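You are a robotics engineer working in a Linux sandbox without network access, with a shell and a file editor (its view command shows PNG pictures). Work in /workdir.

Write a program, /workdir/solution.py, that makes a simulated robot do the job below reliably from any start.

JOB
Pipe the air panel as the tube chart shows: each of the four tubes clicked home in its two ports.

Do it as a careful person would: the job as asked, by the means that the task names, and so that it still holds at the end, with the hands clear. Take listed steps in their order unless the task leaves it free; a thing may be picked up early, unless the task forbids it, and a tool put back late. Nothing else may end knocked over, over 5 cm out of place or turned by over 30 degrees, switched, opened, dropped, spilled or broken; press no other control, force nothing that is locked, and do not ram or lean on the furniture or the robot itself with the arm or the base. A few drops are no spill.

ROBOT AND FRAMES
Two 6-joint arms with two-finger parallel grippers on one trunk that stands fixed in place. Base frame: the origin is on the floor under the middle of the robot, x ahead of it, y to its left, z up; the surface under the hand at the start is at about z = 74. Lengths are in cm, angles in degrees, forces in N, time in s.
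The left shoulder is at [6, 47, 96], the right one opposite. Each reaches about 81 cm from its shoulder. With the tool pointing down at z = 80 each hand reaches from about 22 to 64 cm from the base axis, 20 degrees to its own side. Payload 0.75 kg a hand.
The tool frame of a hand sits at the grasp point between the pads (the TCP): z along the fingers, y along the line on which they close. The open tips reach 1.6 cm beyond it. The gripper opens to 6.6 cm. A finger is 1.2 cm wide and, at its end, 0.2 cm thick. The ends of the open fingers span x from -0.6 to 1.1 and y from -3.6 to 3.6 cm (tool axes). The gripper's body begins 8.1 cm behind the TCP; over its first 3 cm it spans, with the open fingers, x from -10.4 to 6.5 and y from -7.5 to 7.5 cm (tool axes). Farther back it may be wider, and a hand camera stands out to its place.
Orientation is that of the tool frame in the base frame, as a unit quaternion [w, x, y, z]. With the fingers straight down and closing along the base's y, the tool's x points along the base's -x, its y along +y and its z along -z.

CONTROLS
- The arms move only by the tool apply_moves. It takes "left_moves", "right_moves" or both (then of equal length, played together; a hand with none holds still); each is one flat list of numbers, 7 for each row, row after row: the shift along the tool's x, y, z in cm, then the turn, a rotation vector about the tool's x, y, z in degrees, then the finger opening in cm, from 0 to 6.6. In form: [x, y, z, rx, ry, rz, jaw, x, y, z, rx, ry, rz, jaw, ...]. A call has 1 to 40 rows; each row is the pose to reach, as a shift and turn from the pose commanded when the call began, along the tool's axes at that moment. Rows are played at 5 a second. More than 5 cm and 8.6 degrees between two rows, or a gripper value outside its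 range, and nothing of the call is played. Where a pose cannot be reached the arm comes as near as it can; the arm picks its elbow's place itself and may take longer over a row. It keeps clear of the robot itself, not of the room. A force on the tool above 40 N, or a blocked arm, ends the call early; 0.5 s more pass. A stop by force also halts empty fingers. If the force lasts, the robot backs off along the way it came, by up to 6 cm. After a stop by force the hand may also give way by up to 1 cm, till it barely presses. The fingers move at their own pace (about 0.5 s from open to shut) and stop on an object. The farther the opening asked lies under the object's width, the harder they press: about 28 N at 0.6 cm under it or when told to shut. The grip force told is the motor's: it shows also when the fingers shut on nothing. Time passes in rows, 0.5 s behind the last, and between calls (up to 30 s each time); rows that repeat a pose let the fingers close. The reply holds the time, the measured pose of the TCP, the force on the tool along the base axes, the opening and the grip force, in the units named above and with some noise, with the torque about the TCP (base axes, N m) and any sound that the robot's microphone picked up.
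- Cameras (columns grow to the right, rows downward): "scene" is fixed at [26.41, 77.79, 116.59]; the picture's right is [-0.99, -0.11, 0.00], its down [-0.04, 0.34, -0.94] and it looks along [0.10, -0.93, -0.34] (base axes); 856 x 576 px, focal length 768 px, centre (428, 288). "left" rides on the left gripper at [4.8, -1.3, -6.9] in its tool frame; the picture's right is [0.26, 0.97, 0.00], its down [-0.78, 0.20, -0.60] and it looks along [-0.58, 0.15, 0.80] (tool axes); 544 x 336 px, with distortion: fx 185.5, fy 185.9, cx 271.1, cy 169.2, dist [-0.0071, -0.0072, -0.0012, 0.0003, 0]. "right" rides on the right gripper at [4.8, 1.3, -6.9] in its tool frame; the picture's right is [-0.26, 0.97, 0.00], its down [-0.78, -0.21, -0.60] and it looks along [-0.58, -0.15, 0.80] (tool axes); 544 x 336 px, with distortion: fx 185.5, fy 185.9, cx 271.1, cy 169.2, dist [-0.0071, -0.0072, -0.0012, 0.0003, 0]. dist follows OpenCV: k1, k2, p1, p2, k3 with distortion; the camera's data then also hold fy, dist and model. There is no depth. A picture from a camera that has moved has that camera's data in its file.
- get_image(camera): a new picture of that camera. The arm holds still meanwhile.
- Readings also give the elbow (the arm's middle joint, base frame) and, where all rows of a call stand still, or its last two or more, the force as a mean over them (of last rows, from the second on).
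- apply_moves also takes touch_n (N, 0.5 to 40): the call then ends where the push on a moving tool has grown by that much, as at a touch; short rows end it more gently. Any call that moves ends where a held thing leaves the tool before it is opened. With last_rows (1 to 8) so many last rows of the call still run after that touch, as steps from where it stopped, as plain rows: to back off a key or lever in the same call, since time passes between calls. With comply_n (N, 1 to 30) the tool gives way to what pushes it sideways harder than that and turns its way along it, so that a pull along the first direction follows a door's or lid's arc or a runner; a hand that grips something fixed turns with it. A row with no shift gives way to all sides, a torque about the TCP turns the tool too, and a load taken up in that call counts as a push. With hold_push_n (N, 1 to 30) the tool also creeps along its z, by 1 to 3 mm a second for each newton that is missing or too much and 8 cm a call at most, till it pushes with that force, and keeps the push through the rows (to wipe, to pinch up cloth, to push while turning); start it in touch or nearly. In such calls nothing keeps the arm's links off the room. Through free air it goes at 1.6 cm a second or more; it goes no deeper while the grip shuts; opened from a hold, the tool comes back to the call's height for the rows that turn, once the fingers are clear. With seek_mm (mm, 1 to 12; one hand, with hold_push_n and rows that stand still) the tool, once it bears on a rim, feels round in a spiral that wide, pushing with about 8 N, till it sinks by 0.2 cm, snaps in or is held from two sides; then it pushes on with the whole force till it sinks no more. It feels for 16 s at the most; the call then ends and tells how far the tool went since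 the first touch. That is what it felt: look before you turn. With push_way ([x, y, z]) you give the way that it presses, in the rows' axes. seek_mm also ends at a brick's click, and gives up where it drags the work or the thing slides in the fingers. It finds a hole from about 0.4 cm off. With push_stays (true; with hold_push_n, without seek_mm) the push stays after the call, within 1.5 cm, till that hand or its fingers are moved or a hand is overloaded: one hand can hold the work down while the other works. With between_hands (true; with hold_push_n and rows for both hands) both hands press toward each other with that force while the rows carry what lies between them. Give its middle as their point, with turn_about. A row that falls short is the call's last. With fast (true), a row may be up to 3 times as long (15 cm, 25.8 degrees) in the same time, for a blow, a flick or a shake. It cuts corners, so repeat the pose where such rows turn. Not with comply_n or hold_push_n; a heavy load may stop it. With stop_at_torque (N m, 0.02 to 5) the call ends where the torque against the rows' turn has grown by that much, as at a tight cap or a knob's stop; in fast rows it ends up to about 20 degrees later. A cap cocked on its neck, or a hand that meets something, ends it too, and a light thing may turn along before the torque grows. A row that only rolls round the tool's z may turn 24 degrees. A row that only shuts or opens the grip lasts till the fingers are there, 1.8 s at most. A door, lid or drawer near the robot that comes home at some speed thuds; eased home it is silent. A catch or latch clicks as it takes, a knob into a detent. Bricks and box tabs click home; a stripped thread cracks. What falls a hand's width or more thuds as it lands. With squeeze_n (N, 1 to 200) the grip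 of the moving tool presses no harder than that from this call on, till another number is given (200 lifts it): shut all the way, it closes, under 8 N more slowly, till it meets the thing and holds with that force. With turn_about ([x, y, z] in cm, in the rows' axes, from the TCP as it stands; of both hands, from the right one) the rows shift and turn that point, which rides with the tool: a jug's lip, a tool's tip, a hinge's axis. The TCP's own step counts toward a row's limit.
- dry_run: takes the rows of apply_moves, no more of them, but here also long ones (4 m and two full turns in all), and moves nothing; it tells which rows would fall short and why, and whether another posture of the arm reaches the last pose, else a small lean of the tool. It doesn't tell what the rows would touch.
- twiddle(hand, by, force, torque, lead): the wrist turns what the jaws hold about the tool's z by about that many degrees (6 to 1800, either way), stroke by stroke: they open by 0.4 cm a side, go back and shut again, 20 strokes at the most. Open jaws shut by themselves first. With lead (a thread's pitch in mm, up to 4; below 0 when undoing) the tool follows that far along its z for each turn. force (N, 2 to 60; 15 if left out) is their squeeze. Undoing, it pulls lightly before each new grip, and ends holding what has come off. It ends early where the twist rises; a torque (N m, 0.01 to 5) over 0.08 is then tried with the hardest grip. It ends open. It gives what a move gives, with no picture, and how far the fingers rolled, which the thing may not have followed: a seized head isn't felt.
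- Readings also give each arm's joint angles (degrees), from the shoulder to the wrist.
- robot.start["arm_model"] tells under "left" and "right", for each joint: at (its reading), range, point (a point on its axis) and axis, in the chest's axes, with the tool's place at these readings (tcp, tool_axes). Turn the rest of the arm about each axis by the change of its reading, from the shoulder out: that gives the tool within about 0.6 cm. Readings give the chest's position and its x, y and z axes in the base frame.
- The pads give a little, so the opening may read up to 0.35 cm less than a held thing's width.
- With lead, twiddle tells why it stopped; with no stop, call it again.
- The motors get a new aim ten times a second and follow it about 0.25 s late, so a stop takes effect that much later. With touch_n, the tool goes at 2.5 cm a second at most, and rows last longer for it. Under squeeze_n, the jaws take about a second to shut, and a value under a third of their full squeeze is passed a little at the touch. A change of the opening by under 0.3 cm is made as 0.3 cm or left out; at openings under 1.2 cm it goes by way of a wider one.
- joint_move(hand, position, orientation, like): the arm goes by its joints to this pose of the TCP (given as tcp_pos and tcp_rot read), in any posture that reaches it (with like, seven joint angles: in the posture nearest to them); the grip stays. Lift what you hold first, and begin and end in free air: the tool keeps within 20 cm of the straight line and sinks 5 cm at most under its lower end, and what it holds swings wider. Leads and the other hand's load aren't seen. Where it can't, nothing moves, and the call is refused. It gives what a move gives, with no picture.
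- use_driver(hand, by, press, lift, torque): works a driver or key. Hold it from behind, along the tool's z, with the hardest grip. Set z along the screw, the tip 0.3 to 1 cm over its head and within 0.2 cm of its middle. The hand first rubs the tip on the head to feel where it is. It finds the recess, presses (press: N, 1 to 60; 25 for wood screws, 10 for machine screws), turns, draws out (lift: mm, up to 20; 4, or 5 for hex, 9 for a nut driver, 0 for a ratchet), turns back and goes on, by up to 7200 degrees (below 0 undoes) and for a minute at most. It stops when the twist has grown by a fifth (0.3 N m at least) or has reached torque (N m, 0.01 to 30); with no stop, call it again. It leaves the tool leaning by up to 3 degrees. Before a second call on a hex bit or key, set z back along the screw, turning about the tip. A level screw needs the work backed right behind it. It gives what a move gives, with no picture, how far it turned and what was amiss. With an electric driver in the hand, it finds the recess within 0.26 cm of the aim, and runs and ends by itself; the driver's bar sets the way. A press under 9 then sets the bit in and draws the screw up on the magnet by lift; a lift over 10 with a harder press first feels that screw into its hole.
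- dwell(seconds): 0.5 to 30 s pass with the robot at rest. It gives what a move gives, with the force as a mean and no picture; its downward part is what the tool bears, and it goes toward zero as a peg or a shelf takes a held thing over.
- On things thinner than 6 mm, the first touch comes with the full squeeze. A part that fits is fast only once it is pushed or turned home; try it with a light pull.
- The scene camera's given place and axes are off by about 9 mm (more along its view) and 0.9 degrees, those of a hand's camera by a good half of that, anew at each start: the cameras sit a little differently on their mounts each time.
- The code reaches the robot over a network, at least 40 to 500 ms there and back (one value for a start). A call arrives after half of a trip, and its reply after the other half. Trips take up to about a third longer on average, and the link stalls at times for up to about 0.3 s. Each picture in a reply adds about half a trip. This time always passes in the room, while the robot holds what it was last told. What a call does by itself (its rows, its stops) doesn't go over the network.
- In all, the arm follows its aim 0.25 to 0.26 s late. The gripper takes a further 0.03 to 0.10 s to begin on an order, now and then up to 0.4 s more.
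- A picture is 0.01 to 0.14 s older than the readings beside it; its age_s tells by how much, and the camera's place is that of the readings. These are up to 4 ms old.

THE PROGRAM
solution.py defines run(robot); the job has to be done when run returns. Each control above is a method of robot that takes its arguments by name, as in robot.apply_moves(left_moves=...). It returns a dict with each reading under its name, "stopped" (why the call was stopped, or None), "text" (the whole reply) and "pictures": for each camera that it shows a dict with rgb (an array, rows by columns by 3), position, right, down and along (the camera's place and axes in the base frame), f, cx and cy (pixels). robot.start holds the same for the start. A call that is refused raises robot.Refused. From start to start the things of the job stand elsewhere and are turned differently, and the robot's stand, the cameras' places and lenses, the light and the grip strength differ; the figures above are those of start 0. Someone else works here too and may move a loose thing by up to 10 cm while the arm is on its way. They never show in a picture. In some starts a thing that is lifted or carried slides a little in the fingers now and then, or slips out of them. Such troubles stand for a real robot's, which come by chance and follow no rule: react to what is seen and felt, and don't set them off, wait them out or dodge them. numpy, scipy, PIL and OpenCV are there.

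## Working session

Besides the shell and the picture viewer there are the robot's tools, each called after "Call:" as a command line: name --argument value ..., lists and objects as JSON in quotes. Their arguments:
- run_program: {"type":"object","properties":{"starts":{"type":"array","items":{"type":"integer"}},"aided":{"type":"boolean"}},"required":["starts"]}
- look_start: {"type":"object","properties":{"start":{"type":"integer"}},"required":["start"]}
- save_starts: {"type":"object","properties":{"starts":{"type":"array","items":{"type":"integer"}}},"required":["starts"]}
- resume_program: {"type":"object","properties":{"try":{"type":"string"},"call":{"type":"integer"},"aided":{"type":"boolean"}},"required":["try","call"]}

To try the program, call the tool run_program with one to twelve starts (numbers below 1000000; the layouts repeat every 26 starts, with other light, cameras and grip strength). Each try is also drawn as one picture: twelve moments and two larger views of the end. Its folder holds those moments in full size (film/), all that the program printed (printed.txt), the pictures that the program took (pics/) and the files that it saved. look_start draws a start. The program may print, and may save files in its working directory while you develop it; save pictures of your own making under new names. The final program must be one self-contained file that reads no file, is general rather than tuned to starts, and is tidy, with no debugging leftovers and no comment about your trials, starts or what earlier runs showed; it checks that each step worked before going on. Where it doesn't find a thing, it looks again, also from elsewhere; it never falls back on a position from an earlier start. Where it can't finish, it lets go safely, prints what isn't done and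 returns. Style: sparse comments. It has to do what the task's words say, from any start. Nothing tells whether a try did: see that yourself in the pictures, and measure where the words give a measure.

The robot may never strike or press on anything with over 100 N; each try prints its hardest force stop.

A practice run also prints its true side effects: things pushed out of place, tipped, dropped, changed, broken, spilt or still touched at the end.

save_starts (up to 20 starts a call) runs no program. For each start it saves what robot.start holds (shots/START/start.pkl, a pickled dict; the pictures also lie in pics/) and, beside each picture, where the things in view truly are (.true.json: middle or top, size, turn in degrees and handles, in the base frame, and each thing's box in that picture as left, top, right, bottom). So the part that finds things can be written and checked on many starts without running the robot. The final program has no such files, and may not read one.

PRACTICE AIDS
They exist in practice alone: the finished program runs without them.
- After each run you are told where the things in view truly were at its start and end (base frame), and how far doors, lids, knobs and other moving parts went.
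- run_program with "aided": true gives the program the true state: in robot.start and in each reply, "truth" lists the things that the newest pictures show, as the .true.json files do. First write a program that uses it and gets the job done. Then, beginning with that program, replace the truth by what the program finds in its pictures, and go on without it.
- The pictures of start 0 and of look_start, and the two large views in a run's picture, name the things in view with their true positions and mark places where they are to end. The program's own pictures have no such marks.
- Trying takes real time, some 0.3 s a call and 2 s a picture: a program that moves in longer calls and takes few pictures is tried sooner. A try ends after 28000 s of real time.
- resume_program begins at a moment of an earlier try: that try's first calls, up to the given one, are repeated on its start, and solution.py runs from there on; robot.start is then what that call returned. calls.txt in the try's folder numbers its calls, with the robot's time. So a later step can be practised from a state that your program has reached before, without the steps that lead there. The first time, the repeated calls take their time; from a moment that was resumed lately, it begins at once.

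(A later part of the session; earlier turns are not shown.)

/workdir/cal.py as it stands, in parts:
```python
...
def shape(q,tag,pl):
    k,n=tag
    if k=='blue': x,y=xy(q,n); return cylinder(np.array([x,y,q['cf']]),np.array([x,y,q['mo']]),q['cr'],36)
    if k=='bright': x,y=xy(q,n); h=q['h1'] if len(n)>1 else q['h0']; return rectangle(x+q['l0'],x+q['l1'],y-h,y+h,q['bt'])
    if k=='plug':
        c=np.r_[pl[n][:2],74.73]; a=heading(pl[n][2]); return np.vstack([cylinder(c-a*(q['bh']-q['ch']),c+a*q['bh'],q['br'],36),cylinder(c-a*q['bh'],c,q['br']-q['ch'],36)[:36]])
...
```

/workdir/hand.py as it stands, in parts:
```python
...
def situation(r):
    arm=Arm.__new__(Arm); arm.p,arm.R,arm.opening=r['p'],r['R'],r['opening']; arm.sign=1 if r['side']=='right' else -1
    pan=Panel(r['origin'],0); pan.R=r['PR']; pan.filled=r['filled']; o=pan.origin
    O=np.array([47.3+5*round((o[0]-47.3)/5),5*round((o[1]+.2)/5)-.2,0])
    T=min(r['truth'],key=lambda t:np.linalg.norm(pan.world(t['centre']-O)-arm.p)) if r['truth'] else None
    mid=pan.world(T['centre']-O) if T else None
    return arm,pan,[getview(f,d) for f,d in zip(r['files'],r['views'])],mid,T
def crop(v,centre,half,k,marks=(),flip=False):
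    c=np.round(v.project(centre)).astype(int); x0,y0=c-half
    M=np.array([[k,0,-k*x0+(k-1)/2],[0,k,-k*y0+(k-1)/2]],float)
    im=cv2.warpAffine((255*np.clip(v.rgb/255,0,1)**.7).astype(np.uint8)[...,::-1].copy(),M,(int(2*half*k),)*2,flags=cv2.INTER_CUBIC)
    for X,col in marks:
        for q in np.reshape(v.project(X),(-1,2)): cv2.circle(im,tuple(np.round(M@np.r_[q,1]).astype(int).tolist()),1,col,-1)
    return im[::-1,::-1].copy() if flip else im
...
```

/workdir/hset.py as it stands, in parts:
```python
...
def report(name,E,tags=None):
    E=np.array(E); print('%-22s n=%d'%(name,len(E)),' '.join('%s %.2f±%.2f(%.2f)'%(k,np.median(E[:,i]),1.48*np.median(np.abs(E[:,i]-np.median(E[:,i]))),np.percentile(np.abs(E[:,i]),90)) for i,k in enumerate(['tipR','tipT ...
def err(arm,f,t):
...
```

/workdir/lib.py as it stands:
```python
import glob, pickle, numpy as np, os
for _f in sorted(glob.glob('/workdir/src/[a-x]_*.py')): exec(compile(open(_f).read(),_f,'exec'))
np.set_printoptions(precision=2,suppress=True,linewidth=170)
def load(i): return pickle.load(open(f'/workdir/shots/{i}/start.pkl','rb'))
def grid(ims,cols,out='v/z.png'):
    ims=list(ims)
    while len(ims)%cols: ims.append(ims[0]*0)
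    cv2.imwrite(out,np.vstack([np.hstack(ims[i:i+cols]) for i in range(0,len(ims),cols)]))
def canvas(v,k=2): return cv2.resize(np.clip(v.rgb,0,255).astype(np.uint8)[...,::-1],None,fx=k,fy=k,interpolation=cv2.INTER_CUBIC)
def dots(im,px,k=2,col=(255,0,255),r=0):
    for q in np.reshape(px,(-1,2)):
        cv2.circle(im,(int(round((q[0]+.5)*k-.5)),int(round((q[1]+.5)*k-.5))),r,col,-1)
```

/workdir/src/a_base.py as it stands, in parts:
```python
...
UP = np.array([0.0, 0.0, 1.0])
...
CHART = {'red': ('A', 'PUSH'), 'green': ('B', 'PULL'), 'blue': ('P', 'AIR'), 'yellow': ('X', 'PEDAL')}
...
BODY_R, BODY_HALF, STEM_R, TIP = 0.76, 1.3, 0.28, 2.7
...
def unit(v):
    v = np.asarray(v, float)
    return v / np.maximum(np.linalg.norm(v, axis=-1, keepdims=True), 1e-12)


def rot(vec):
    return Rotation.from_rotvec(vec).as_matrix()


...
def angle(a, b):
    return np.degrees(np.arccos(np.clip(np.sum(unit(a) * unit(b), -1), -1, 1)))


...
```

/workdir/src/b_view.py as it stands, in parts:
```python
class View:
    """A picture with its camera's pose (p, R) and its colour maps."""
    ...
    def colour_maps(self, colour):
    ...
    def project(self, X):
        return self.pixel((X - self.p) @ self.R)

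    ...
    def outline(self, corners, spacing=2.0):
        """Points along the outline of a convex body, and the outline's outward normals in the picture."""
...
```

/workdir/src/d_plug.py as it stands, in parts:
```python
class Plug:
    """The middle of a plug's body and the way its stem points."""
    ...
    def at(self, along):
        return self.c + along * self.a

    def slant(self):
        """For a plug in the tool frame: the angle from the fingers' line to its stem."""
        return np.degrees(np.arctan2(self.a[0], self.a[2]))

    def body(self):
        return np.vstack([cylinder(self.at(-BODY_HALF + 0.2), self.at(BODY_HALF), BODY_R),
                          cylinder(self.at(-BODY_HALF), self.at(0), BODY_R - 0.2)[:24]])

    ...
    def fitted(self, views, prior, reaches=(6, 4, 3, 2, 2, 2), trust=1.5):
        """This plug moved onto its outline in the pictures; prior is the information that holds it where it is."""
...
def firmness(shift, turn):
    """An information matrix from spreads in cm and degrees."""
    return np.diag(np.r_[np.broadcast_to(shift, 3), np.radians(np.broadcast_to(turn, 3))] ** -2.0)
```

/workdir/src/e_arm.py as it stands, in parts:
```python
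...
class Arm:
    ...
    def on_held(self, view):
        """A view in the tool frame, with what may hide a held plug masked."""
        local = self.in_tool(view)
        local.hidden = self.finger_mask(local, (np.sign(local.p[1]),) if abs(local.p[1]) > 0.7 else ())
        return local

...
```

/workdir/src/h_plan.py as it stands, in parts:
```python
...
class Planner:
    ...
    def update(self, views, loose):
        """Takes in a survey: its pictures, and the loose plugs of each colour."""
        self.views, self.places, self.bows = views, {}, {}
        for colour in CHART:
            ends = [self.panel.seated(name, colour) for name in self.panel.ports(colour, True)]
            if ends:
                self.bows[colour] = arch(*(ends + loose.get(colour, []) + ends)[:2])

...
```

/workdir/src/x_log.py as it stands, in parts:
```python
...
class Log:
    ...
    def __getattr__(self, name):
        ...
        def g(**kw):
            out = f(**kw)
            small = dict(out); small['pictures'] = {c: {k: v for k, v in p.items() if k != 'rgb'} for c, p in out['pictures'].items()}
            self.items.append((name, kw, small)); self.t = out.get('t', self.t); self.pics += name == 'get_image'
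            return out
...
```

```bash
cd /workdir && cat > hseq.py <<'EOF'
from hand import *
def truth_of(r,log,arm,pan,mid,T):
    tube=[t for t in log[r['call']][2]['truth'] if t['name']==r['colour']+' air tube']
    if not tube or T is None or np.linalg.norm(mid-arm.p)>4: return None
    ends=np.array(tube[0]['corners']); c=np.array(T['centre']); e=ends[np.argmin(np.linalg.norm(ends-c,axis=1))]
    rough=pan.R@unit(c-e)
    th=np.radians(np.arange(10,130,.25)); A=np.c_[np.sin(th),0*th,np.cos(th)]; W=A@arm.R.T
    tilt=angle(W,-UP); k=np.argmin((np.maximum(np.abs(tilt-T['tilt'])-.3,0)/.7)**2+(angle(W,rough)/2.5)**2)
    m=arm.R.T@(mid-arm.p); return m-.7*A[k],A[k]
def crop_view(v,colour,centre,half):
    px=np.round(v.project(centre)).astype(int); x0,y0=np.maximum(px-half,0); sl=np.s_[y0:y0+2*half,x0:x0+2*half]
    w=copy.copy(v); w.cache={c:tuple(m[sl].copy() for m in v.colour_maps(c)) for c in CHART}
    for k in('rgb','light','power','hidden'): setattr(w,k,getattr(v,k)[sl].copy())
    w.c=v.c-[x0,y0]; w.size=np.array(w.light.shape[::-1]); return w.__dict__
def build(runs):
    S={}
    for d in runs:
        log=pickle.load(open(f'runs/{d}/log.pkl','rb'))
        for r in pickle.load(open(f'runs/{d}/hand.pkl','rb')):
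            if r['opening']<1: continue
            arm,pan,views,mid,T=situation(r); t=truth_of(r,log,arm,pan,mid,T)
            V=[crop_view(arm.on_held(v),r['colour'],np.array([0.2,0,1.1]),h) for v,h in zip(views,(75,45))]
            S.setdefault((d,r['grip']),[]).append(dict(call=r['call'],colour=r['colour'],R=arm.R,p=arm.p,V=V,truth=t,held=r['held'],fit=r.get('fit'),opening=r['opening']))
    return S
def mk(d): v=View.__new__(View); v.__dict__.update(d); return v
if __name__=='__main__':
    S=build(sys.argv[2:]); pickle.dump(S,open(sys.argv[1],'wb')); print(len(S),sum(map(len,S.values())))
EOF
time python3 hseq.py hseq15.pkl 015_start{0,1,14,2,6,8}; ls -la hseq15.pkl
cat > h6.py <<'EOF'
from hseq import *
S=pickle.load(open('hseq15.pkl','rb'))
for key,seq in S.items():
    print(key,seq[0]['colour'],'prior %.0f'%Plug('',*seq[0]['held']).slant(),seq[0]['held'][0][[0,2]])
    print('   true slant',' '.join('%.0f'%Plug('',*r['truth']).slant() if r['truth'] else '-' for r in seq))
    print('   true x    ',' '.join('%.2f'%r['truth'][0][0] if r['truth'] else '-' for r in seq[:12]))
    print('   true z    ',' '.join('%.2f'%r['truth'][0][2] if r['truth'] else '-' for r in seq[:12]))
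EOF
python3 h6.py | head -120
```

```text
52 293
-rw-r--r-- 1 agent agent 479120280 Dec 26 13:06 hseq15.pkl
('015_start0', 1) red prior 52 [0.09 1.21]
   true slant 52 54 53 52 54 54 55
   true x     -0.28 0.19 0.08 0.13 0.08 0.14 0.17
   true z     1.23 1.16 1.17 1.19 1.12 1.15 1.17
('015_start0', 2) red prior 52 [0.36 1.09]
   true slant 64 64
   true x     -0.00 -0.03
   true z     1.55 1.40
('015_start0', 3) red prior 52 [0.4  1.07]
   true slant 50 52 52 51
   true x     0.54 0.40 0.44 0.35
   true z     1.13 1.14 1.14 1.13
('015_start0', 4) blue prior 52 [0.4  1.12]
   true slant 52 51 52 50 50
   true x     0.45 0.34 0.39 0.30 0.36
   true z     1.10 1.30 1.26 1.22 1.31
('015_start0', 5) blue prior 60 [0.4  1.02]
   true slant 60 60 60 61 61 63
   true x     0.50 0.35 0.31 0.34 0.33 0.36
   true z     0.92 1.14 1.11 1.10 1.10 1.09
('015_start0', 6) yellow prior 51 [0.2 1.4]
   true slant 52 52 52 51
   true x     0.20 0.36 0.28 0.28
   true z     1.24 1.24 1.27 1.25
('015_start0', 7) yellow prior 76 [0.36 0.92]
   true slant 75 75 76 76 79 79 79 80 80 78 80 79 79 80 79 79 80 80 79 79 79 80 80
   true x     0.56 0.43 0.42 0.42 0.47 0.45 0.42 0.41 0.46 0.39 0.41 0.47
   true z     0.79 0.79 0.87 0.87 0.87 0.84 0.85 0.86 0.86 0.89 0.89 0.89
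('015_start0', 8) yellow prior 68 [0.51 0.98]
   true slant 62 63 64 64
   true x     0.32 0.36 0.31 0.30
   true z     1.09 1.17 1.19 1.17
('015_start1', 1) red prior 52 [0.2  1.52]
   true slant 52 51 52 52 52
   true x     -0.14 0.29 0.24 0.30 0.26
   true z     1.12 1.46 1.42 1.46 1.42
('015_start1', 2) red prior 59 [0.24 1.03]
   true slant 64 63 63 64 64 64 64 64 64 64 64 64 64 64 64 66 66
   true x     0.31 0.31 0.41 0.24 0.27 0.26 0.24 0.27 0.29 0.27 0.27 0.20
   true z     1.02 0.92 0.97 0.98 1.00 0.98 1.05 1.05 1.05 1.10 1.05 1.07
('015_start1', 3) green prior 52 [0.28 1.23]
   true slant 53 53 54 53
   true x     0.28 0.28 0.31 0.31
   true z     1.17 1.15 1.15 1.22
('015_start1', 4) green prior 52 [0.46 0.96]
   true slant 56 57 56 55 58
   true x     0.26 0.35 0.30 0.31 0.33
   true z     0.92 1.10 1.14 1.17 1.10
('015_start1', 5) blue prior 52 [0.36 1.18]
   true slant 52 53 56
   true x     0.28 0.38 0.29
   true z     1.25 1.23 1.21
('015_start1', 7) blue prior 59 [-0.1   0.74]
   true slant 56 54 56 54
   true x     -0.20 -0.07 -0.09 -0.15
   true z     0.84 0.84 0.83 0.75
('015_start1', 8) blue prior 52 [0.43 1.11]
   true slant 52 50 49 52 53 52 53 53 52 52
   true x     0.30 0.25 0.29 0.23 0.24 0.29 0.22 0.22 0.24 0.27
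   true z     1.15 1.15 1.15 1.19 1.20 1.22 1.23 1.20 1.18 1.28
('015_start1', 9) yellow prior 52 [-0.04  1.38]
   true slant 52 53 52 54
   true x     0.03 0.03 0.02 0.03
   true z     1.50 1.37 1.38 1.40
('015_start1', 10) yellow prior 60 [0.41 1.21]
   true slant 63 61 62 64 64
   true x     0.38 0.46 0.35 0.41 0.38
   true z     1.34 1.30 1.28 1.25 1.22
('015_start14', 1) red prior 52 [0.35 1.2 ]
   true slant 65 64 60 67
   true x     -0.22 0.50 0.48 0.44
   true z     2.36 1.20 1.18 1.20
('015_start14', 2) red prior 52 [0.33 1.08]
   true slant 53 50 54 54 54 58 58 58 59 58 58 59 59 60 60 60 60 60 59 60 60
   true x     0.34 0.36 0.27 0.32 0.30 0.31 0.32 0.31 0.28 0.28 0.34 0.29
   true z     1.17 1.08 1.14 1.10 1.14 1.08 1.12 1.07 1.10 1.05 1.07 1.09
('015_start14', 3) red prior 52 [0.38 1.06]
   true slant 56 56 57 59
   true x     0.41 0.44 0.47 0.39
   true z     1.01 1.07 1.07 1.08
('015_start14', 4) blue prior 52 [0.31 1.15]
   true slant 52
   true x     0.26
   true z     1.30
('015_start14', 5) green prior 52 [0.29 1.24]
   true slant 51 53 54
   true x     0.33 0.29 0.31
   true z     1.16 1.28 1.18
('015_start14', 6) green prior 52 [0.47 1.08]
   true slant 49 49 51
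   true x     0.40 0.42 0.43
   true z     1.04 1.08 1.08
('015_start14', 7) blue prior 78 [0.37 0.91]
   true slant 68
   true x     0.31
   true z     1.02
('015_start14', 8) yellow prior 75 [0.17 1.49]
   true slant 76 76 76 76 76 79
   true x     0.40 0.37 0.33 0.32 0.30 0.34
   true z     1.39 1.40 1.36 1.42 1.37 1.26
('015_start14', 9) yellow prior 60 [0.29 1.11]
   true slant 56 56 56 60
   true x     0.21 0.18 0.18 0.19
   true z     1.33 1.34 1.33 1.29
('015_start14', 10) blue prior 105 [-0.14  1.03]
   true slant 105
   true x     -0.01
   true z     0.92
('015_start14', 11) blue prior 68 [0.46 0.91]
   true slant 64 64 62 63
   true x     0.38 0.28 0.22 0.23
   true z     0.97 1.19 1.15 1.11
('015_start2', 1) red prior 52 [0.11 1.07]
   true slant 52 52 51 52 53
   true x     0.15 0.26 0.28 0.22 0.32
   true z     1.18 1.03 1.04 1.05 1.07
('015_start2', 2) red prior 68 [0.37 1.06]
   true slant 68 69 69 69 69 68 69 69 69 68 68 68 68 68 71
   true x     0.35 0.39 0.32 0.36 0.39 0.38 0.37 0.31 0.35 0.38 0.36 0.36
   true z     1.21 1.14 1.15 1.09 1.09 1.14 1.11 1.13 1.16 1.12 1.10 1.11
real	1m27.902s
user	1m26.665s
sys	0m1.356s
```

```bash
cd /workdir && cat > h7.py <<'EOF'
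from hseq import *
S=pickle.load(open('hseq15.pkl','rb'))
def errs(r,f):
    t=Plug('',*r['truth']); R=r['R']; h=unit(R[:,2]*[1,1,0]); e=R@(f.at(TIP)-t.at(TIP)); m=R@(f.at(.7)-t.at(.7))
    return [e@h,e@np.cross(UP,h),e[2],m@h,f.slant()-t.slant()]
def report(name,E):
    E=np.array(E); print('%-26s n=%d'%(name,len(E)),' '.join('%s %.2f±%.2f(%.2f)'%(k,np.median(E[:,i]),1.48*np.median(np.abs(E[:,i]-np.median(E[:,i]))),np.percentile(np.abs(E[:,i]),93)) for i,k in enumerate(['tipR','tipT','tipZ','midR','slant'])))
def evaluate(name,step,first=5,show=False):
    E={'good':[],'blocked':[]}
    for key,seq in S.items():
        held=Plug(seq[0]['colour'],*seq[0]['held']); line=''
        for i,r in enumerate(seq[:first+1]):
            V=[mk(d) for d in r['V']]
            held=step(held,V,i,r)
            if i>=2 and r['truth']:
                blocked=angle(r['R'][:,2]*[1,1,0],(r['R']@V[1].p)*[1,1,0])>110
                e=errs(r,held); E['blocked' if blocked else 'good'].append(e); line+=' %5.2f/%5.2f/%3.0f(%s)'%(e[0],e[1],e[4],held.agreed[-1] if held.agreed else '')
        if show and line: print(key[0][-2:],key[1],seq[0]['colour'][:3],'B' if blocked else ' ',line)
    for k,v in E.items(): report(name+' '+k,v)
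def logged(held,V,i,r): return Plug(held.colour,*r['fit']) if r['fit'] else held
def make(sp,ss,trust,first=(0.25,5),own=(0.15,0.15)):
    def step(held,V,i,r):
        p,s=first if i<2 else (sp,ss)
        fit=held.fitted(V[:1],firmness([.5,.05,.5],[2,10,2]),(9,6,4,3,2,2))
        sight=unit(fit.c-V[0].p); shift=fit.c-held.c
        start=Plug(held.colour,held.c+shift-(shift@sight)*sight,held.a)
        if abs(fit.slant()-held.slant())>9 or abs(shift@sight)>.5: start=fit
        return start.fitted(V,firmness([p,.05,p],[1.5,s,1.5]),(4,3,2,2,2),trust[:len(V)])
    return step
if __name__=='__main__':
    evaluate('logged',logged)
    for sp,ss,tr in ((.1,2.5,(.15,1.5)),(.05,1.5,(.15,1.5)),(.05,1.5,(.05,.5)),(.05,2.5,(.05,1.5)),(.03,2.5,(.15,.5))):
        evaluate(str((sp,ss,tr)),make(sp,ss,tr))
EOF
time python3 h7.py
```

```text
logged good                n=97 tipR 0.02±0.09(0.25) tipT 0.02±0.06(0.11) tipZ 0.01±0.03(0.06) midR 0.01±0.05(0.12) slant -0.45±1.50(4.21)
logged blocked             n=23 tipR 0.07±0.15(0.30) tipT 0.02±0.04(0.10) tipZ 0.02±0.03(0.07) midR -0.02±0.07(0.15) slant -1.77±2.71(4.69)
(0.1, 2.5, (0.15, 1.5)) good n=97 tipR 0.03±0.10(0.29) tipT 0.02±0.05(0.09) tipZ 0.01±0.04(0.09) midR 0.01±0.05(0.12) slant -0.44±1.51(3.65)
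(0.1, 2.5, (0.15, 1.5)) blocked n=23 tipR 0.01±0.11(0.33) tipT 0.01±0.05(0.09) tipZ 0.02±0.03(0.07) midR -0.02±0.06(0.13) slant -1.30±2.06(5.37)
(0.05, 1.5, (0.15, 1.5)) good n=97 tipR 0.02±0.09(0.27) tipT 0.02±0.04(0.09) tipZ 0.01±0.04(0.11) midR 0.01±0.05(0.12) slant -0.38±1.54(4.11)
(0.05, 1.5, (0.15, 1.5)) blocked n=23 tipR 0.01±0.12(0.33) tipT 0.01±0.06(0.09) tipZ 0.02±0.03(0.06) midR -0.01±0.06(0.13) slant -1.23±1.99(5.44)
(0.05, 1.5, (0.05, 0.5)) good n=97 tipR 0.02±0.10(0.32) tipT 0.02±0.04(0.08) tipZ 0.02±0.04(0.10) midR 0.01±0.05(0.15) slant -0.19±1.49(4.33)
(0.05, 1.5, (0.05, 0.5)) blocked n=23 tipR -0.02±0.08(0.31) tipT 0.01±0.05(0.10) tipZ 0.02±0.02(0.06) midR -0.01±0.07(0.11) slant -0.82±2.85(5.21)
(0.05, 2.5, (0.05, 1.5)) good n=97 tipR 0.02±0.10(0.23) tipT 0.02±0.04(0.08) tipZ 0.02±0.04(0.09) midR 0.01±0.05(0.17) slant -0.34±1.50(4.17)
(0.05, 2.5, (0.05, 1.5)) blocked n=23 tipR 0.00±0.13(0.34) tipT 0.01±0.05(0.10) tipZ 0.02±0.03(0.06) midR 0.00±0.06(0.14) slant -1.16±2.39(5.43)
(0.03, 2.5, (0.15, 0.5)) good n=97 tipR 0.02±0.09(0.42) tipT 0.02±0.04(0.09) tipZ 0.02±0.04(0.10) midR 0.00±0.05(0.16) slant -0.44±1.65(6.89)
(0.03, 2.5, (0.15, 0.5)) blocked n=23 tipR 0.00±0.11(0.30) tipT 0.01±0.05(0.09) tipZ 0.02±0.03(0.06) midR -0.00±0.06(0.12) slant -0.71±1.81(5.15)
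real	0m21.336s
user	0m21.261s
sys	0m0.264s
```

```bash
cd /workdir && cat > h8.py <<'EOF'
from h7 import *
evaluate('f',make(.08,2.5,(.15,1.5)),7,True)
EOF
python3 h8.py
```

```text
t0 1 red     0.05/ 0.02/ -1(26) -0.00/ 0.10/ -0(27)  0.18/ 0.08/ -3(27)  0.19/ 0.08/ -3(31)  0.19/ 0.02/ -3(28)
t0 3 red     0.10/ 0.03/ -1(31) -0.00/-0.05/  0(28)
t0 4 blu     0.07/ 0.10/ -0(26)  0.00/ 0.02/  1(28) -0.09/ 0.00/  2(25)
t0 5 blu B  -0.02/ 0.10/ -0(15)  0.01/ 0.10/ -1(14)  0.08/ 0.01/ -2(17)  0.09/-0.04/ -2(19)
t0 6 yel     0.02/ 0.04/ -1(34) -0.01/-0.00/  0(31)
t0 7 yel    -0.11/ 0.07/  1(20) -0.07/ 0.02/  1(17)  0.82/-0.09/ -7(2)  0.85/-0.11/ -8(2)  0.85/-0.11/ -8(2)  0.86/-0.04/ -9(3)
t0 8 yel     0.03/ 0.06/ -1(27)  0.07/-0.02/ -2(28)
t1 1 red     0.07/ 0.02/ -1(29)  0.08/ 0.07/ -1(30)  0.05/ 0.02/ -0(28)
t1 2 red     0.02/ 0.03/  0(17)  0.09/-0.02/ -1(23)  0.13/-0.03/ -2(21)  0.18/ 0.01/ -3(18)  0.10/ 0.04/ -2(19)  0.14/-0.01/ -2(21)
t1 3 gre     0.13/ 0.04/ -2(23) -0.03/ 0.07/  0(26)
t1 4 gre     0.07/ 0.01/ -1(21)  0.00/ 0.01/ -0(19)  0.14/ 0.03/ -2(16)
t1 5 blu     0.12/ 0.06/ -2(8)
t1 7 blu     0.06/-0.02/ -1(23) -0.01/ 0.02/  0(20)
t1 8 blu B  -0.12/ 0.01/  2(12) -0.02/ 0.07/ -1(11) -0.01/ 0.08/ -2(13) -0.01/ 0.07/ -1(10) -0.05/ 0.02/ -1(11) -0.01/ 0.02/ -2(9)
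t1 9 yel    -0.05/-0.04/  1(37)  0.09/-0.02/ -1(34)
t1 10 yel    -0.04/-0.00/  0(29)  0.10/ 0.00/ -2(30)  0.13/ 0.00/ -2(31)
14 1 red    -0.06/ 0.00/  1(25)  0.17/ 0.03/ -4(24)
14 2 red B   0.10/-0.07/ -2(4)  0.19/ 0.01/ -3(6)  0.11/-0.08/ -2(5)  0.36/-0.03/ -6(6)  0.36/-0.05/ -7(6)  0.38/-0.02/ -7(5)
14 3 red B   0.31/-0.03/ -5(0)  0.35/-0.02/ -7(0)
14 5 gre     0.13/ 0.06/ -2(26)
14 6 gre B   0.04/ 0.01/ -0(4)
14 8 yel    -0.50/ 0.08/ 11(8) -0.91/ 0.17/ 21(1) -0.88/ 0.21/ 21(1) -0.65/ 0.25/ 18(0)
14 9 yel    -0.14/ 0.08/  1(20)  0.05/ 0.08/ -2(16)
14 11 blu    -0.08/-0.00/  1(25)  0.02/ 0.03/ -1(23)
t2 1 red     0.06/ 0.03/  0(27)  0.06/-0.01/ -1(28)  0.17/ 0.00/ -2(29)
t2 2 red    -0.04/-0.02/  0(25)  0.02/-0.04/  0(25)  0.06/-0.04/  0(27) -0.01/-0.02/  1(26)  0.00/-0.05/  1(27) -0.02/-0.04/  0(25)
t2 3 yel     0.02/ 0.05/ -0(23)  0.09/ 0.06/ -2(26)
t2 4 yel     0.09/ 0.08/ -1(21)  0.14/ 0.02/ -3(20)
t2 5 blu     0.05/ 0.03/ -1(31)  0.12/ 0.06/ -2(30)
t2 8 gre     0.10/ 0.03/ -1(22)  0.13/ 0.02/ -1(21)  0.11/ 0.00/ -3(25)
t6 1 red B  -0.04/ 0.05/  0(0)  0.12/ 0.02/ -4(0)
t6 2 red    -0.13/-0.02/  3(24)  0.02/-0.03/ -0(22)  0.01/-0.02/ -1(23)  0.03/-0.02/ -2(23)  0.11/-0.03/ -3(22)  0.11/ 0.08/ -4(17)
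t6 3 blu    -0.07/ 0.05/  2(23) -0.13/ 0.06/  3(20) -0.19/ 0.07/  3(22) -0.08/ 0.04/  1(23)
t6 4 blu    -0.13/ 0.03/  2(11) -0.27/ 0.03/  2(5) -0.25/-0.01/  1(4) -0.32/ 0.02/  1(5) -0.26/ 0.02/ -0(6)  0.07/ 0.12/ -1(3)
t6 5 yel    -0.02/ 0.09/  0(24) -0.05/ 0.00/  0(20)
t6 6 yel    -0.05/ 0.00/  1(16) -0.13/ 0.03/  2(15)  0.01/ 0.04/ -0(14) -0.00/ 0.00/ -1(21)
t6 7 gre    -0.01/ 0.02/ -0(22)  0.03/-0.00/ -1(21)
t6 8 gre B  -0.07/ 0.01/  1(0)  0.02/-0.02/ -0(0) -0.04/-0.01/  0(0) -0.05/ 0.03/  0(0)  0.02/ 0.01/ -1(0) -0.10/-0.00/  2(0)
t8 1 red     0.05/ 0.01/ -0(28) -0.04/ 0.06/  2(28)
t8 2 blu     0.11/-0.01/ -1(29)  0.00/-0.03/  0(29)
t8 3 blu B  -0.26/ 0.03/  4(0) -0.22/ 0.09/  3(0)
t8 4 yel     0.05/ 0.03/  0(36)  0.03/ 0.03/ -1(37)  0.08/ 0.09/ -1(35)
t8 5 yel    -0.04/-0.01/  1(16) -0.01/-0.03/ -0(16)
t8 13 gre     0.09/-0.03/ -1(29)  0.04/-0.01/ -1(21)  0.03/ 0.06/ -1(29)  0.00/ 0.01/ -0(26)  0.19/-0.01/ -4(24)
f good                     n=109 tipR 0.03±0.10(0.40) tipT 0.02±0.05(0.09) tipZ 0.02±0.04(0.12) midR 0.01±0.05(0.20) slant -0.51±1.47(5.60)
f blocked                  n=29 tipR 0.01±0.11(0.36) tipT 0.01±0.04(0.09) tipZ 0.02±0.03(0.07) midR -0.02±0.06(0.15) slant -1.28±2.04(6.62)
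```

```bash
cd /workdir && cat > h9.py <<'EOF'
from hseq import *
S=pickle.load(open('hseq15.pkl','rb')); ims=[]
for a in sys.argv[1:]:
    s,g,i=a.split(':'); r=S['015_start'+s,int(g)][int(i)]; t=Plug(r['colour'],*r['truth']); V=[mk(d) for d in r['V']]
    f=t.fitted(V[:1],firmness([.5,.05,.5],[2,10,2]),(9,6,4,3,2,2))
    for v,half,k in zip(V,(40,20),(4,8)):
        im=crop(v,t.at(.3),half,k,[(v.outline(f.body(),3)[0],(255,0,255)),(v.outline(t.body(),3)[0],(255,255,0))])
        cv2.putText(im,'%s %.0f %.0f c%.2f'%(a,t.slant(),f.slant(),f.cover),(3,14),0,.5,(255,255,255),1); ims.append(im)
grid(ims,4)
EOF
python3 h9.py 0:7:3 0:7:4 14:8:2 14:8:3 14:2:5 14:3:2
```

```text
(no output)
```

View /workdir/v/z.png

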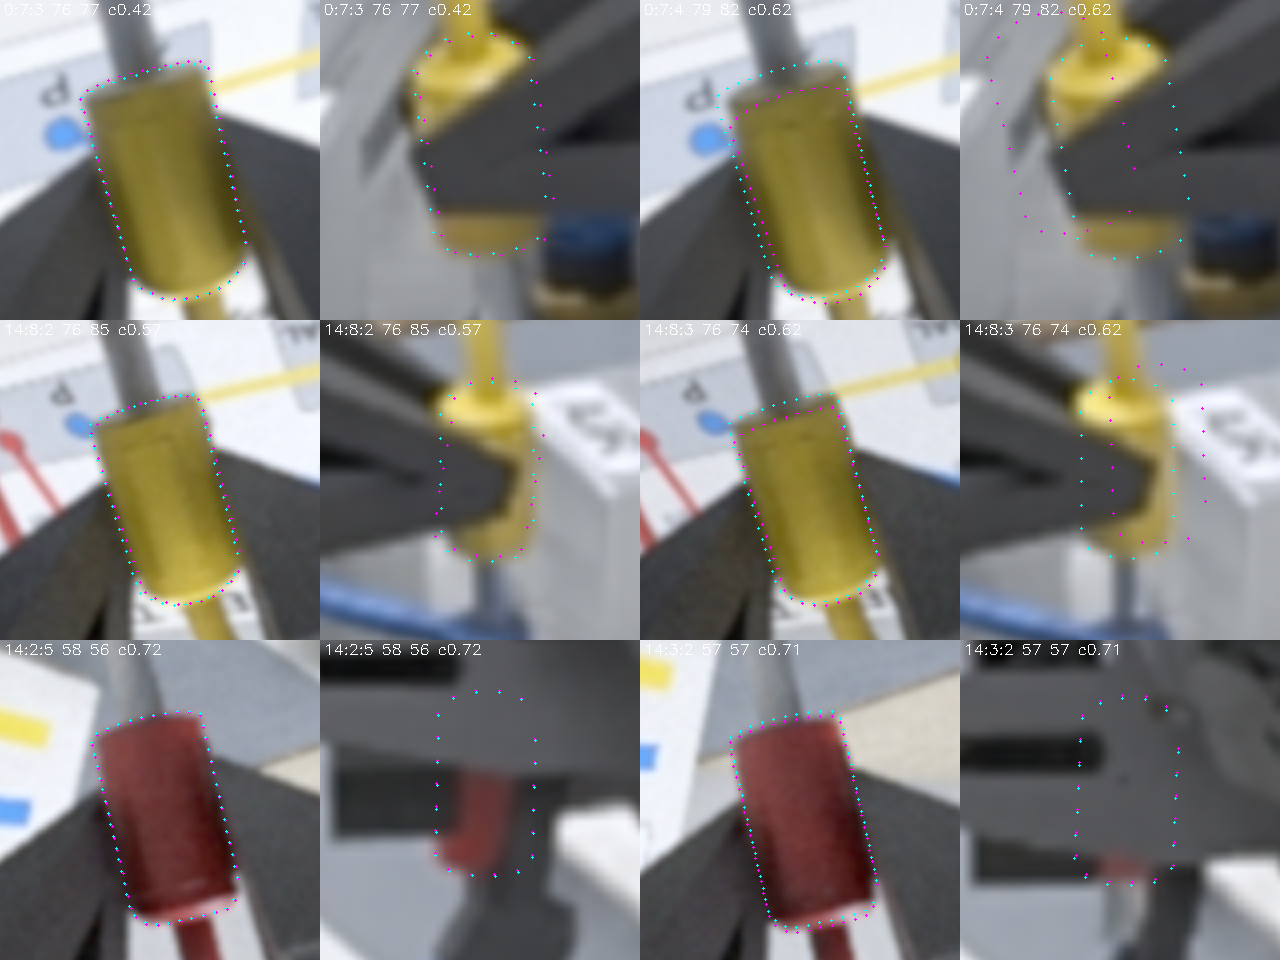

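```bash
cd /workdir && cat > h8.py <<'EOF'
from h7 import *
def make2(sp,ss,trust=(.15,1.5),first=(.25,5),ratio=.65):
    def step(held,V,i,r):
        p,s=first if i<2 else (sp,ss)
        wide,reaches=firmness([.5,.05,.5],[2,10,2]),(9,6,4,3,2,2)
        free=held.fitted(V[:1],wide,reaches)
        if free.cover<.55:
            slid=[Plug(held.colour,held.at(al),rot([0,t,0])@held.a).fitted(V[:1],wide,reaches) for al in(-1,0,1) for t in(-.45,0,.45)]
            free=max([free]+slid,key=lambda f:f.cover+.15*(f is free))
        sight=unit(free.c-V[0].p); shift=free.c-held.c
        starts=[held,Plug(held.colour,held.c+shift-(shift@sight)*sight,held.a),free]
        fits=[st.fitted(V,firmness([p,.05,p],[1.5,s,1.5]),(4,3,2,2,2),trust[:len(V)]) for st in starts]
        def score(f):
            d=f.c-held.c
            return f.agreed[0]+1.5*sum(f.agreed[1:])-ratio*min((d@sight/p)**2+((f.slant()-held.slant())/s)**2,25)
        return max(fits,key=score)
    return step
if __name__=='__main__':
  for sp,ss,ra in((.08,2.5,1),(.1,3.5,1),(.1,3.5,.5),(.06,4,1)):
    evaluate(str((sp,ss,ra)),make2(sp,ss,ratio=ra),7,False)
  evaluate('',make2(.1,3.5,ratio=1),7,True)
EOF
python3 h8.py
```

```text
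(0.08, 2.5, 1) good        n=109 tipR 0.01±0.11(0.30) tipT 0.02±0.05(0.09) tipZ 0.01±0.03(0.07) midR 0.01±0.05(0.13) slant -0.30±1.84(3.63)
(0.08, 2.5, 1) blocked     n=29 tipR 0.07±0.14(0.21) tipT 0.00±0.06(0.08) tipZ 0.02±0.02(0.06) midR -0.00±0.07(0.15) slant -1.03±2.42(3.42)
(0.1, 3.5, 1) good         n=109 tipR 0.01±0.08(0.17) tipT 0.02±0.06(0.11) tipZ 0.02±0.04(0.07) midR -0.00±0.04(0.09) slant -0.30±1.61(3.19)
(0.1, 3.5, 1) blocked      n=29 tipR 0.00±0.14(0.19) tipT 0.00±0.06(0.08) tipZ 0.02±0.02(0.05) midR -0.02±0.06(0.15) slant -0.74±2.27(3.23)
(0.1, 3.5, 0.5) good       n=109 tipR 0.01±0.08(0.17) tipT 0.02±0.06(0.11) tipZ 0.02±0.04(0.07) midR -0.00±0.04(0.09) slant -0.30±1.58(3.19)
(0.1, 3.5, 0.5) blocked    n=29 tipR -0.01±0.13(0.19) tipT 0.00±0.03(0.08) tipZ 0.02±0.02(0.05) midR -0.02±0.06(0.15) slant -0.61±2.45(3.09)
(0.06, 4, 1) good          n=109 tipR 0.01±0.09(0.20) tipT 0.02±0.06(0.10) tipZ 0.01±0.03(0.07) midR -0.00±0.05(0.10) slant -0.31±1.58(3.42)
(0.06, 4, 1) blocked       n=29 tipR 0.06±0.14(0.22) tipT 0.01±0.03(0.08) tipZ 0.02±0.02(0.05) midR 0.00±0.07(0.15) slant -1.25±1.98(3.85)
t0 1 red     0.03/ 0.03/ -1(26) -0.03/ 0.11/  0(27)  0.11/ 0.08/ -2(28)  0.13/ 0.06/ -2(28)  0.07/-0.04/ -1(29)
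t0 3 red     0.07/ 0.01/  0(31) -0.03/-0.06/  1(28)
t0 4 blu     0.07/ 0.10/ -0(26) -0.00/ 0.02/  1(28) -0.11/ 0.01/  2(25)
t0 5 blu B  -0.01/ 0.10/ -0(15)  0.01/ 0.10/ -1(14)  0.10/-0.00/ -3(17)  0.07/-0.04/ -1(19)
t0 6 yel     0.04/ 0.09/ -1(33)  0.00/ 0.04/ -0(32)
t0 7 yel    -0.01/ 0.07/ -1(21)  0.01/ 0.02/ -1(18)  0.08/ 0.08/ -1(21) -0.08/ 0.09/  2(21) -0.05/ 0.07/  1(22) -0.03/ 0.14/  0(20)
t0 8 yel     0.03/ 0.03/ -1(27)  0.07/-0.05/ -2(28)
t1 1 red     0.08/ 0.06/ -1(30)  0.10/ 0.10/ -1(30)  0.06/ 0.05/ -1(28)
t1 2 red    -0.03/ 0.04/  1(22)  0.06/-0.01/ -0(25)  0.14/-0.02/ -2(22)  0.12/ 0.01/ -2(19)  0.08/ 0.02/ -2(20)  0.14/-0.03/ -2(21)
t1 3 gre     0.15/ 0.13/ -2(23) -0.05/ 0.09/  1(26)
t1 4 gre     0.05/ 0.00/ -1(21) -0.03/ 0.01/ -0(19)  0.11/ 0.03/ -2(16)
t1 5 blu     0.17/ 0.07/ -4(9)
t1 7 blu     0.07/-0.01/ -1(24) -0.02/ 0.02/ -0(20)
t1 8 blu B  -0.10/ 0.00/  2(13) -0.15/ 0.06/  1(11) -0.19/ 0.07/  2(12) -0.17/ 0.06/  1(9) -0.18/ 0.01/  1(10) -0.05/ 0.02/ -1(10)
t1 9 yel    -0.04/-0.04/  1(37)  0.07/-0.00/ -1(33)
t1 10 yel    -0.03/-0.05/  0(29)  0.12/-0.04/ -2(28)  0.12/-0.01/ -2(31)
14 1 red    -0.10/-0.02/  2(25)  0.11/ 0.05/ -3(24)
14 2 red B  -0.05/-0.07/ -0(5)  0.07/-0.00/ -1(5) -0.05/-0.06/  0(5)  0.15/-0.04/ -3(5)  0.16/-0.06/ -3(6)  0.18/-0.02/ -3(5)
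14 3 red B  -0.10/ 0.00/  2(0) -0.05/ 0.03/ -1(0)
14 5 gre     0.13/ 0.06/ -2(26)
14 6 gre B   0.16/ 0.00/ -2(3)
14 8 yel    -0.19/-0.00/  5(14) -0.17/ 0.02/  3(14) -0.12/ 0.12/  2(18)  0.02/ 0.18/ -0(16)
14 9 yel    -0.14/ 0.08/  1(20)  0.04/ 0.08/ -2(17)
14 11 blu    -0.03/-0.01/ -0(26)  0.05/ 0.03/ -1(23)
t2 1 red     0.11/ 0.03/ -1(26)  0.10/-0.02/ -1(27)  0.19/ 0.00/ -2(30)
t2 2 red    -0.04/-0.01/  0(25)  0.01/-0.02/ -0(25)  0.06/-0.02/  0(26) -0.03/-0.02/  1(26) -0.00/-0.05/  1(27) -0.01/-0.04/  0(25)
t2 3 yel     0.04/ 0.06/ -1(22)  0.06/ 0.06/ -0(27)
t2 4 yel    -0.03/ 0.10/  1(21)  0.02/ 0.04/ -1(23)
t2 5 blu     0.11/ 0.02/ -2(31)  0.03/ 0.03/ -0(28)
t2 8 gre     0.03/ 0.06/ -0(24)  0.07/ 0.03/ -1(20) -0.01/ 0.00/ -1(27)
t6 1 red B  -0.03/ 0.08/  0(0)  0.11/ 0.06/ -3(0)
t6 2 red    -0.01/-0.02/  0(22)  0.14/-0.03/ -4(23)  0.15/-0.03/ -4(22)  0.12/-0.02/ -4(22)  0.16/-0.03/ -4(21) -0.06/ 0.05/ -1(19)
t6 3 blu    -0.09/ 0.08/  2(23) -0.05/ 0.14/  1(22) -0.14/ 0.11/  2(23) -0.07/ 0.07/  1(24)
t6 4 blu    -0.36/-0.01/  3(9) -0.49/-0.02/  4(6) -0.45/-0.06/  3(2) -0.52/-0.03/  3(5) -0.48/-0.02/  2(5)  0.01/ 0.07/ -0(3)
t6 5 yel    -0.00/ 0.09/ -0(24) -0.11/-0.04/  2(21)
t6 6 yel    -0.07/-0.00/  1(17) -0.15/ 0.02/  2(15) -0.01/ 0.03/  1(14) -0.03/-0.00/ -0(21)
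t6 7 gre    -0.02/ 0.02/ -0(22) -0.01/ 0.01/ -0(22)
t6 8 gre B   0.07/-0.01/ -2(0)  0.15/-0.05/ -3(0)  0.08/-0.04/ -2(0)  0.07/ 0.01/ -2(0)  0.13/-0.00/ -3(0)  0.00/-0.02/ -0(0)
t8 1 red     0.05/-0.02/ -0(28) -0.08/ 0.08/  3(28)
t8 2 blu     0.12/ 0.01/ -1(28)  0.01/-0.01/  0(29)
t8 3 blu B  -0.23/ 0.02/  2(0) -0.19/ 0.07/ -0(0)
t8 4 yel     0.06/ 0.04/  0(36) -0.01/ 0.07/  0(35)  0.02/ 0.12/  0(35)
t8 5 yel    -0.04/-0.01/  1(16)  0.02/-0.02/ -1(16)
t8 13 gre     0.11/-0.05/ -2(29) -0.05/ 0.01/  0(22) -0.02/ 0.09/ -0(30) -0.01/ 0.02/ -0(27)  0.06/-0.01/ -2(25)
 good                      n=109 tipR 0.01±0.08(0.17) tipT 0.02±0.06(0.11) tipZ 0.02±0.04(0.07) midR -0.00±0.04(0.09) slant -0.30±1.61(3.19)
 blocked                   n=29 tipR 0.00±0.14(0.19) tipT 0.00±0.06(0.08) tipZ 0.02±0.02(0.05) midR -0.02±0.06(0.15) slant -0.74±2.27(3.23)
```

View /workdir/runs/015_start8/film.png

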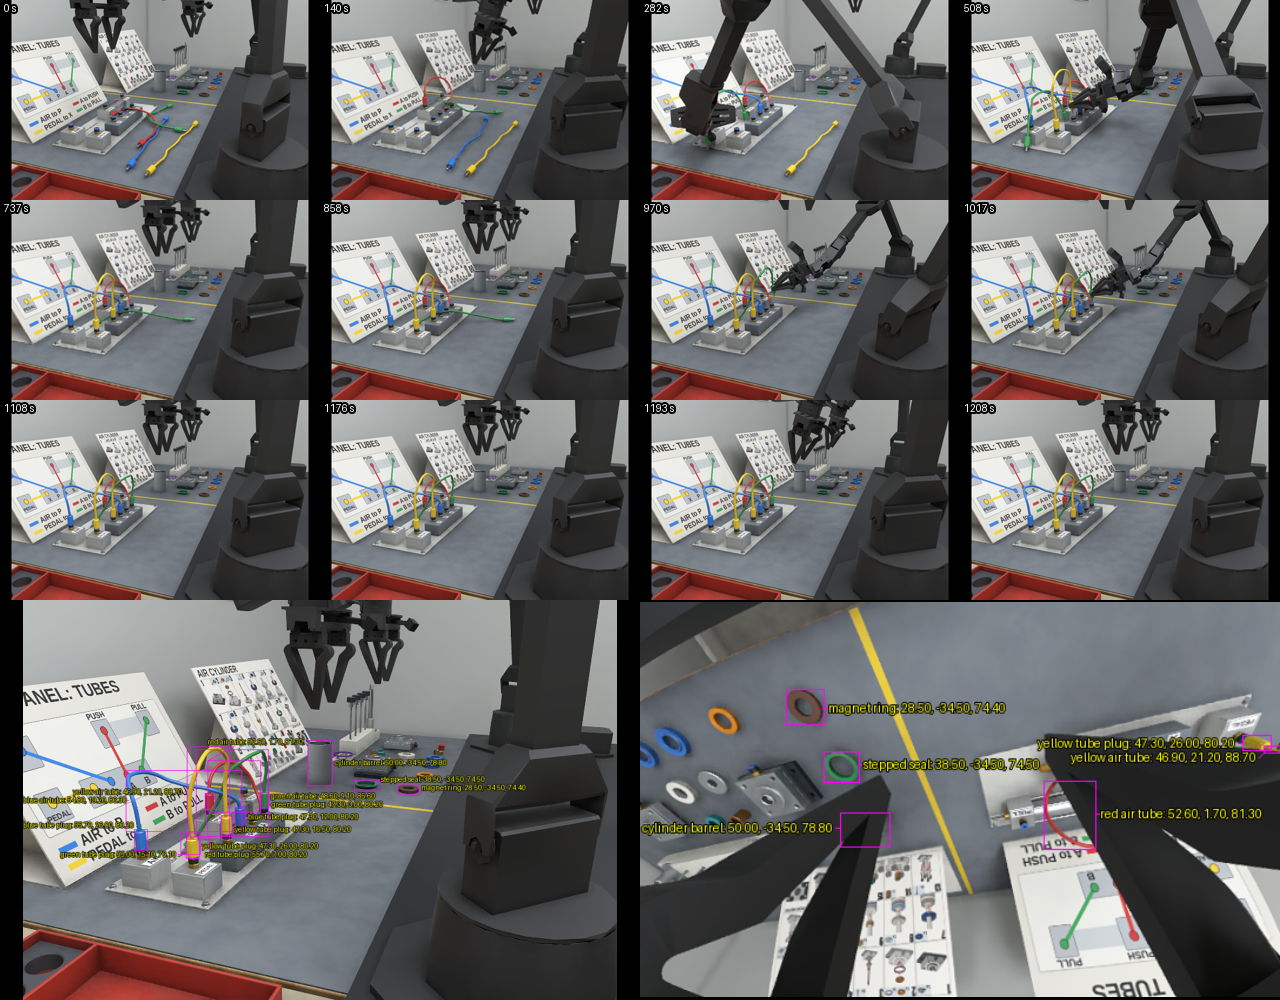

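View /workdir/runs/015_start2/film.png

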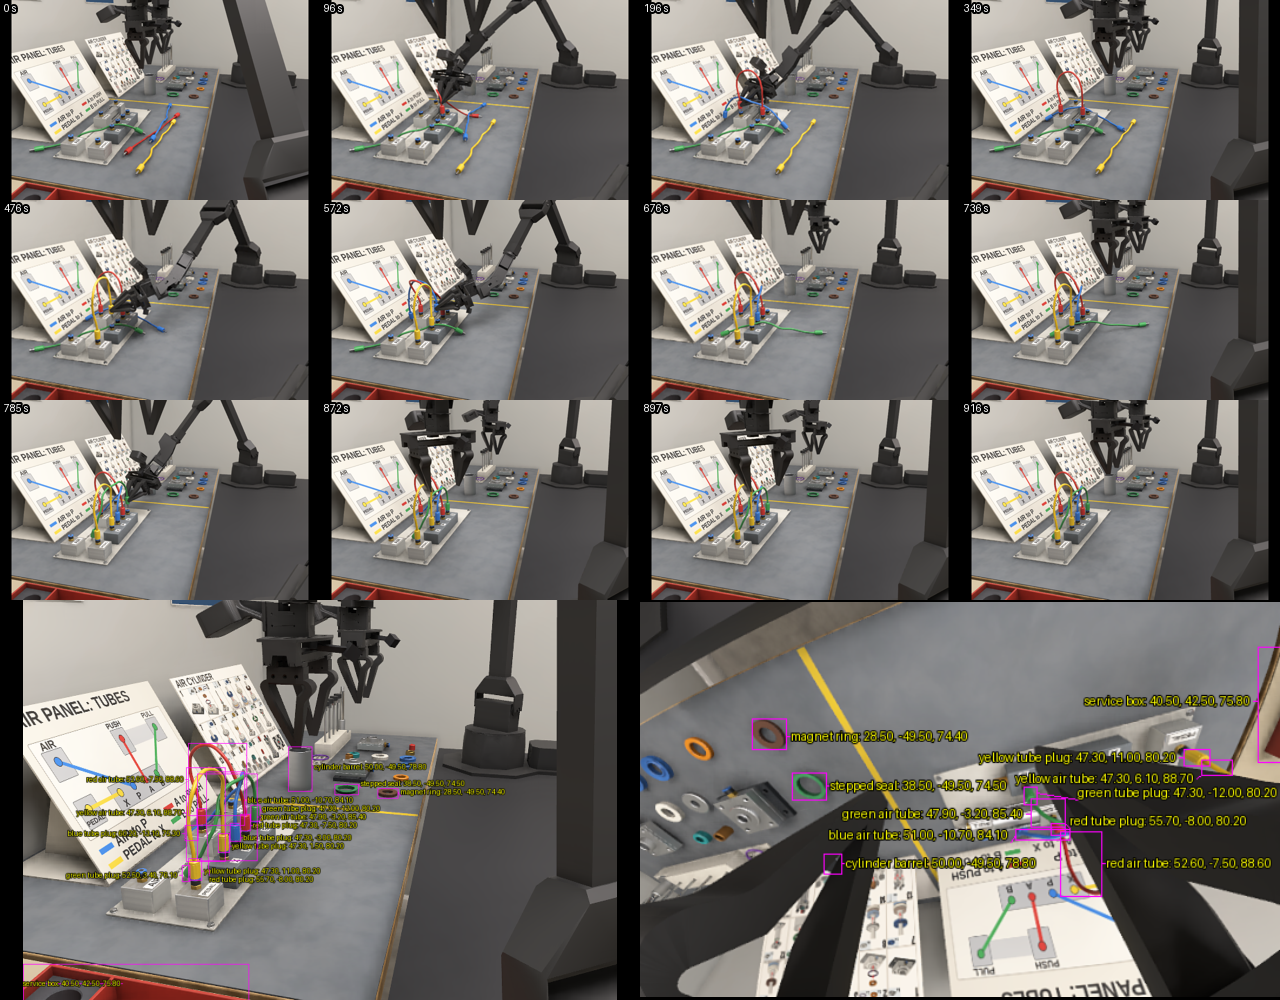

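```bash
cd /workdir && cat > top.py <<'EOF'
from lib import *
import sys
def top(v,y0,k=5,z=74.4):
    xs=np.arange(70,18,-1/k); ys=np.arange(y0+34,y0-34,-1/k); X=np.stack(np.broadcast_arrays(xs[:,None],ys[None],z),-1)
    px=v.project(X).astype(np.float32)
    return cv2.remap(np.clip(v.rgb,0,255).astype(np.uint8)[...,::-1].copy(),px[...,0],px[...,1],cv2.INTER_LINEAR)
if __name__=='__main__':
    OFF={**dict.fromkeys((1,5,6,8,13,15,16,20),10),**dict.fromkeys((17,19,24),5),**dict.fromkeys((2,9,12,21),-5),**dict.fromkeys((10,14,25),-10)}
    ims=[]
    for i in map(int,sys.argv[1:]):
        im=top(View(load(i)['pictures']['scene']),OFF.get(i,0)); cv2.putText(im,str(i),(3,20),0,.7,(255,0,255),2); ims.append(im)
    grid(ims,4)
EOF
python3 top.py $(seq 0 15) && cp v/z.png v/z1.png && python3 top.py $(seq 16 25)
```

```text
(no output)
```

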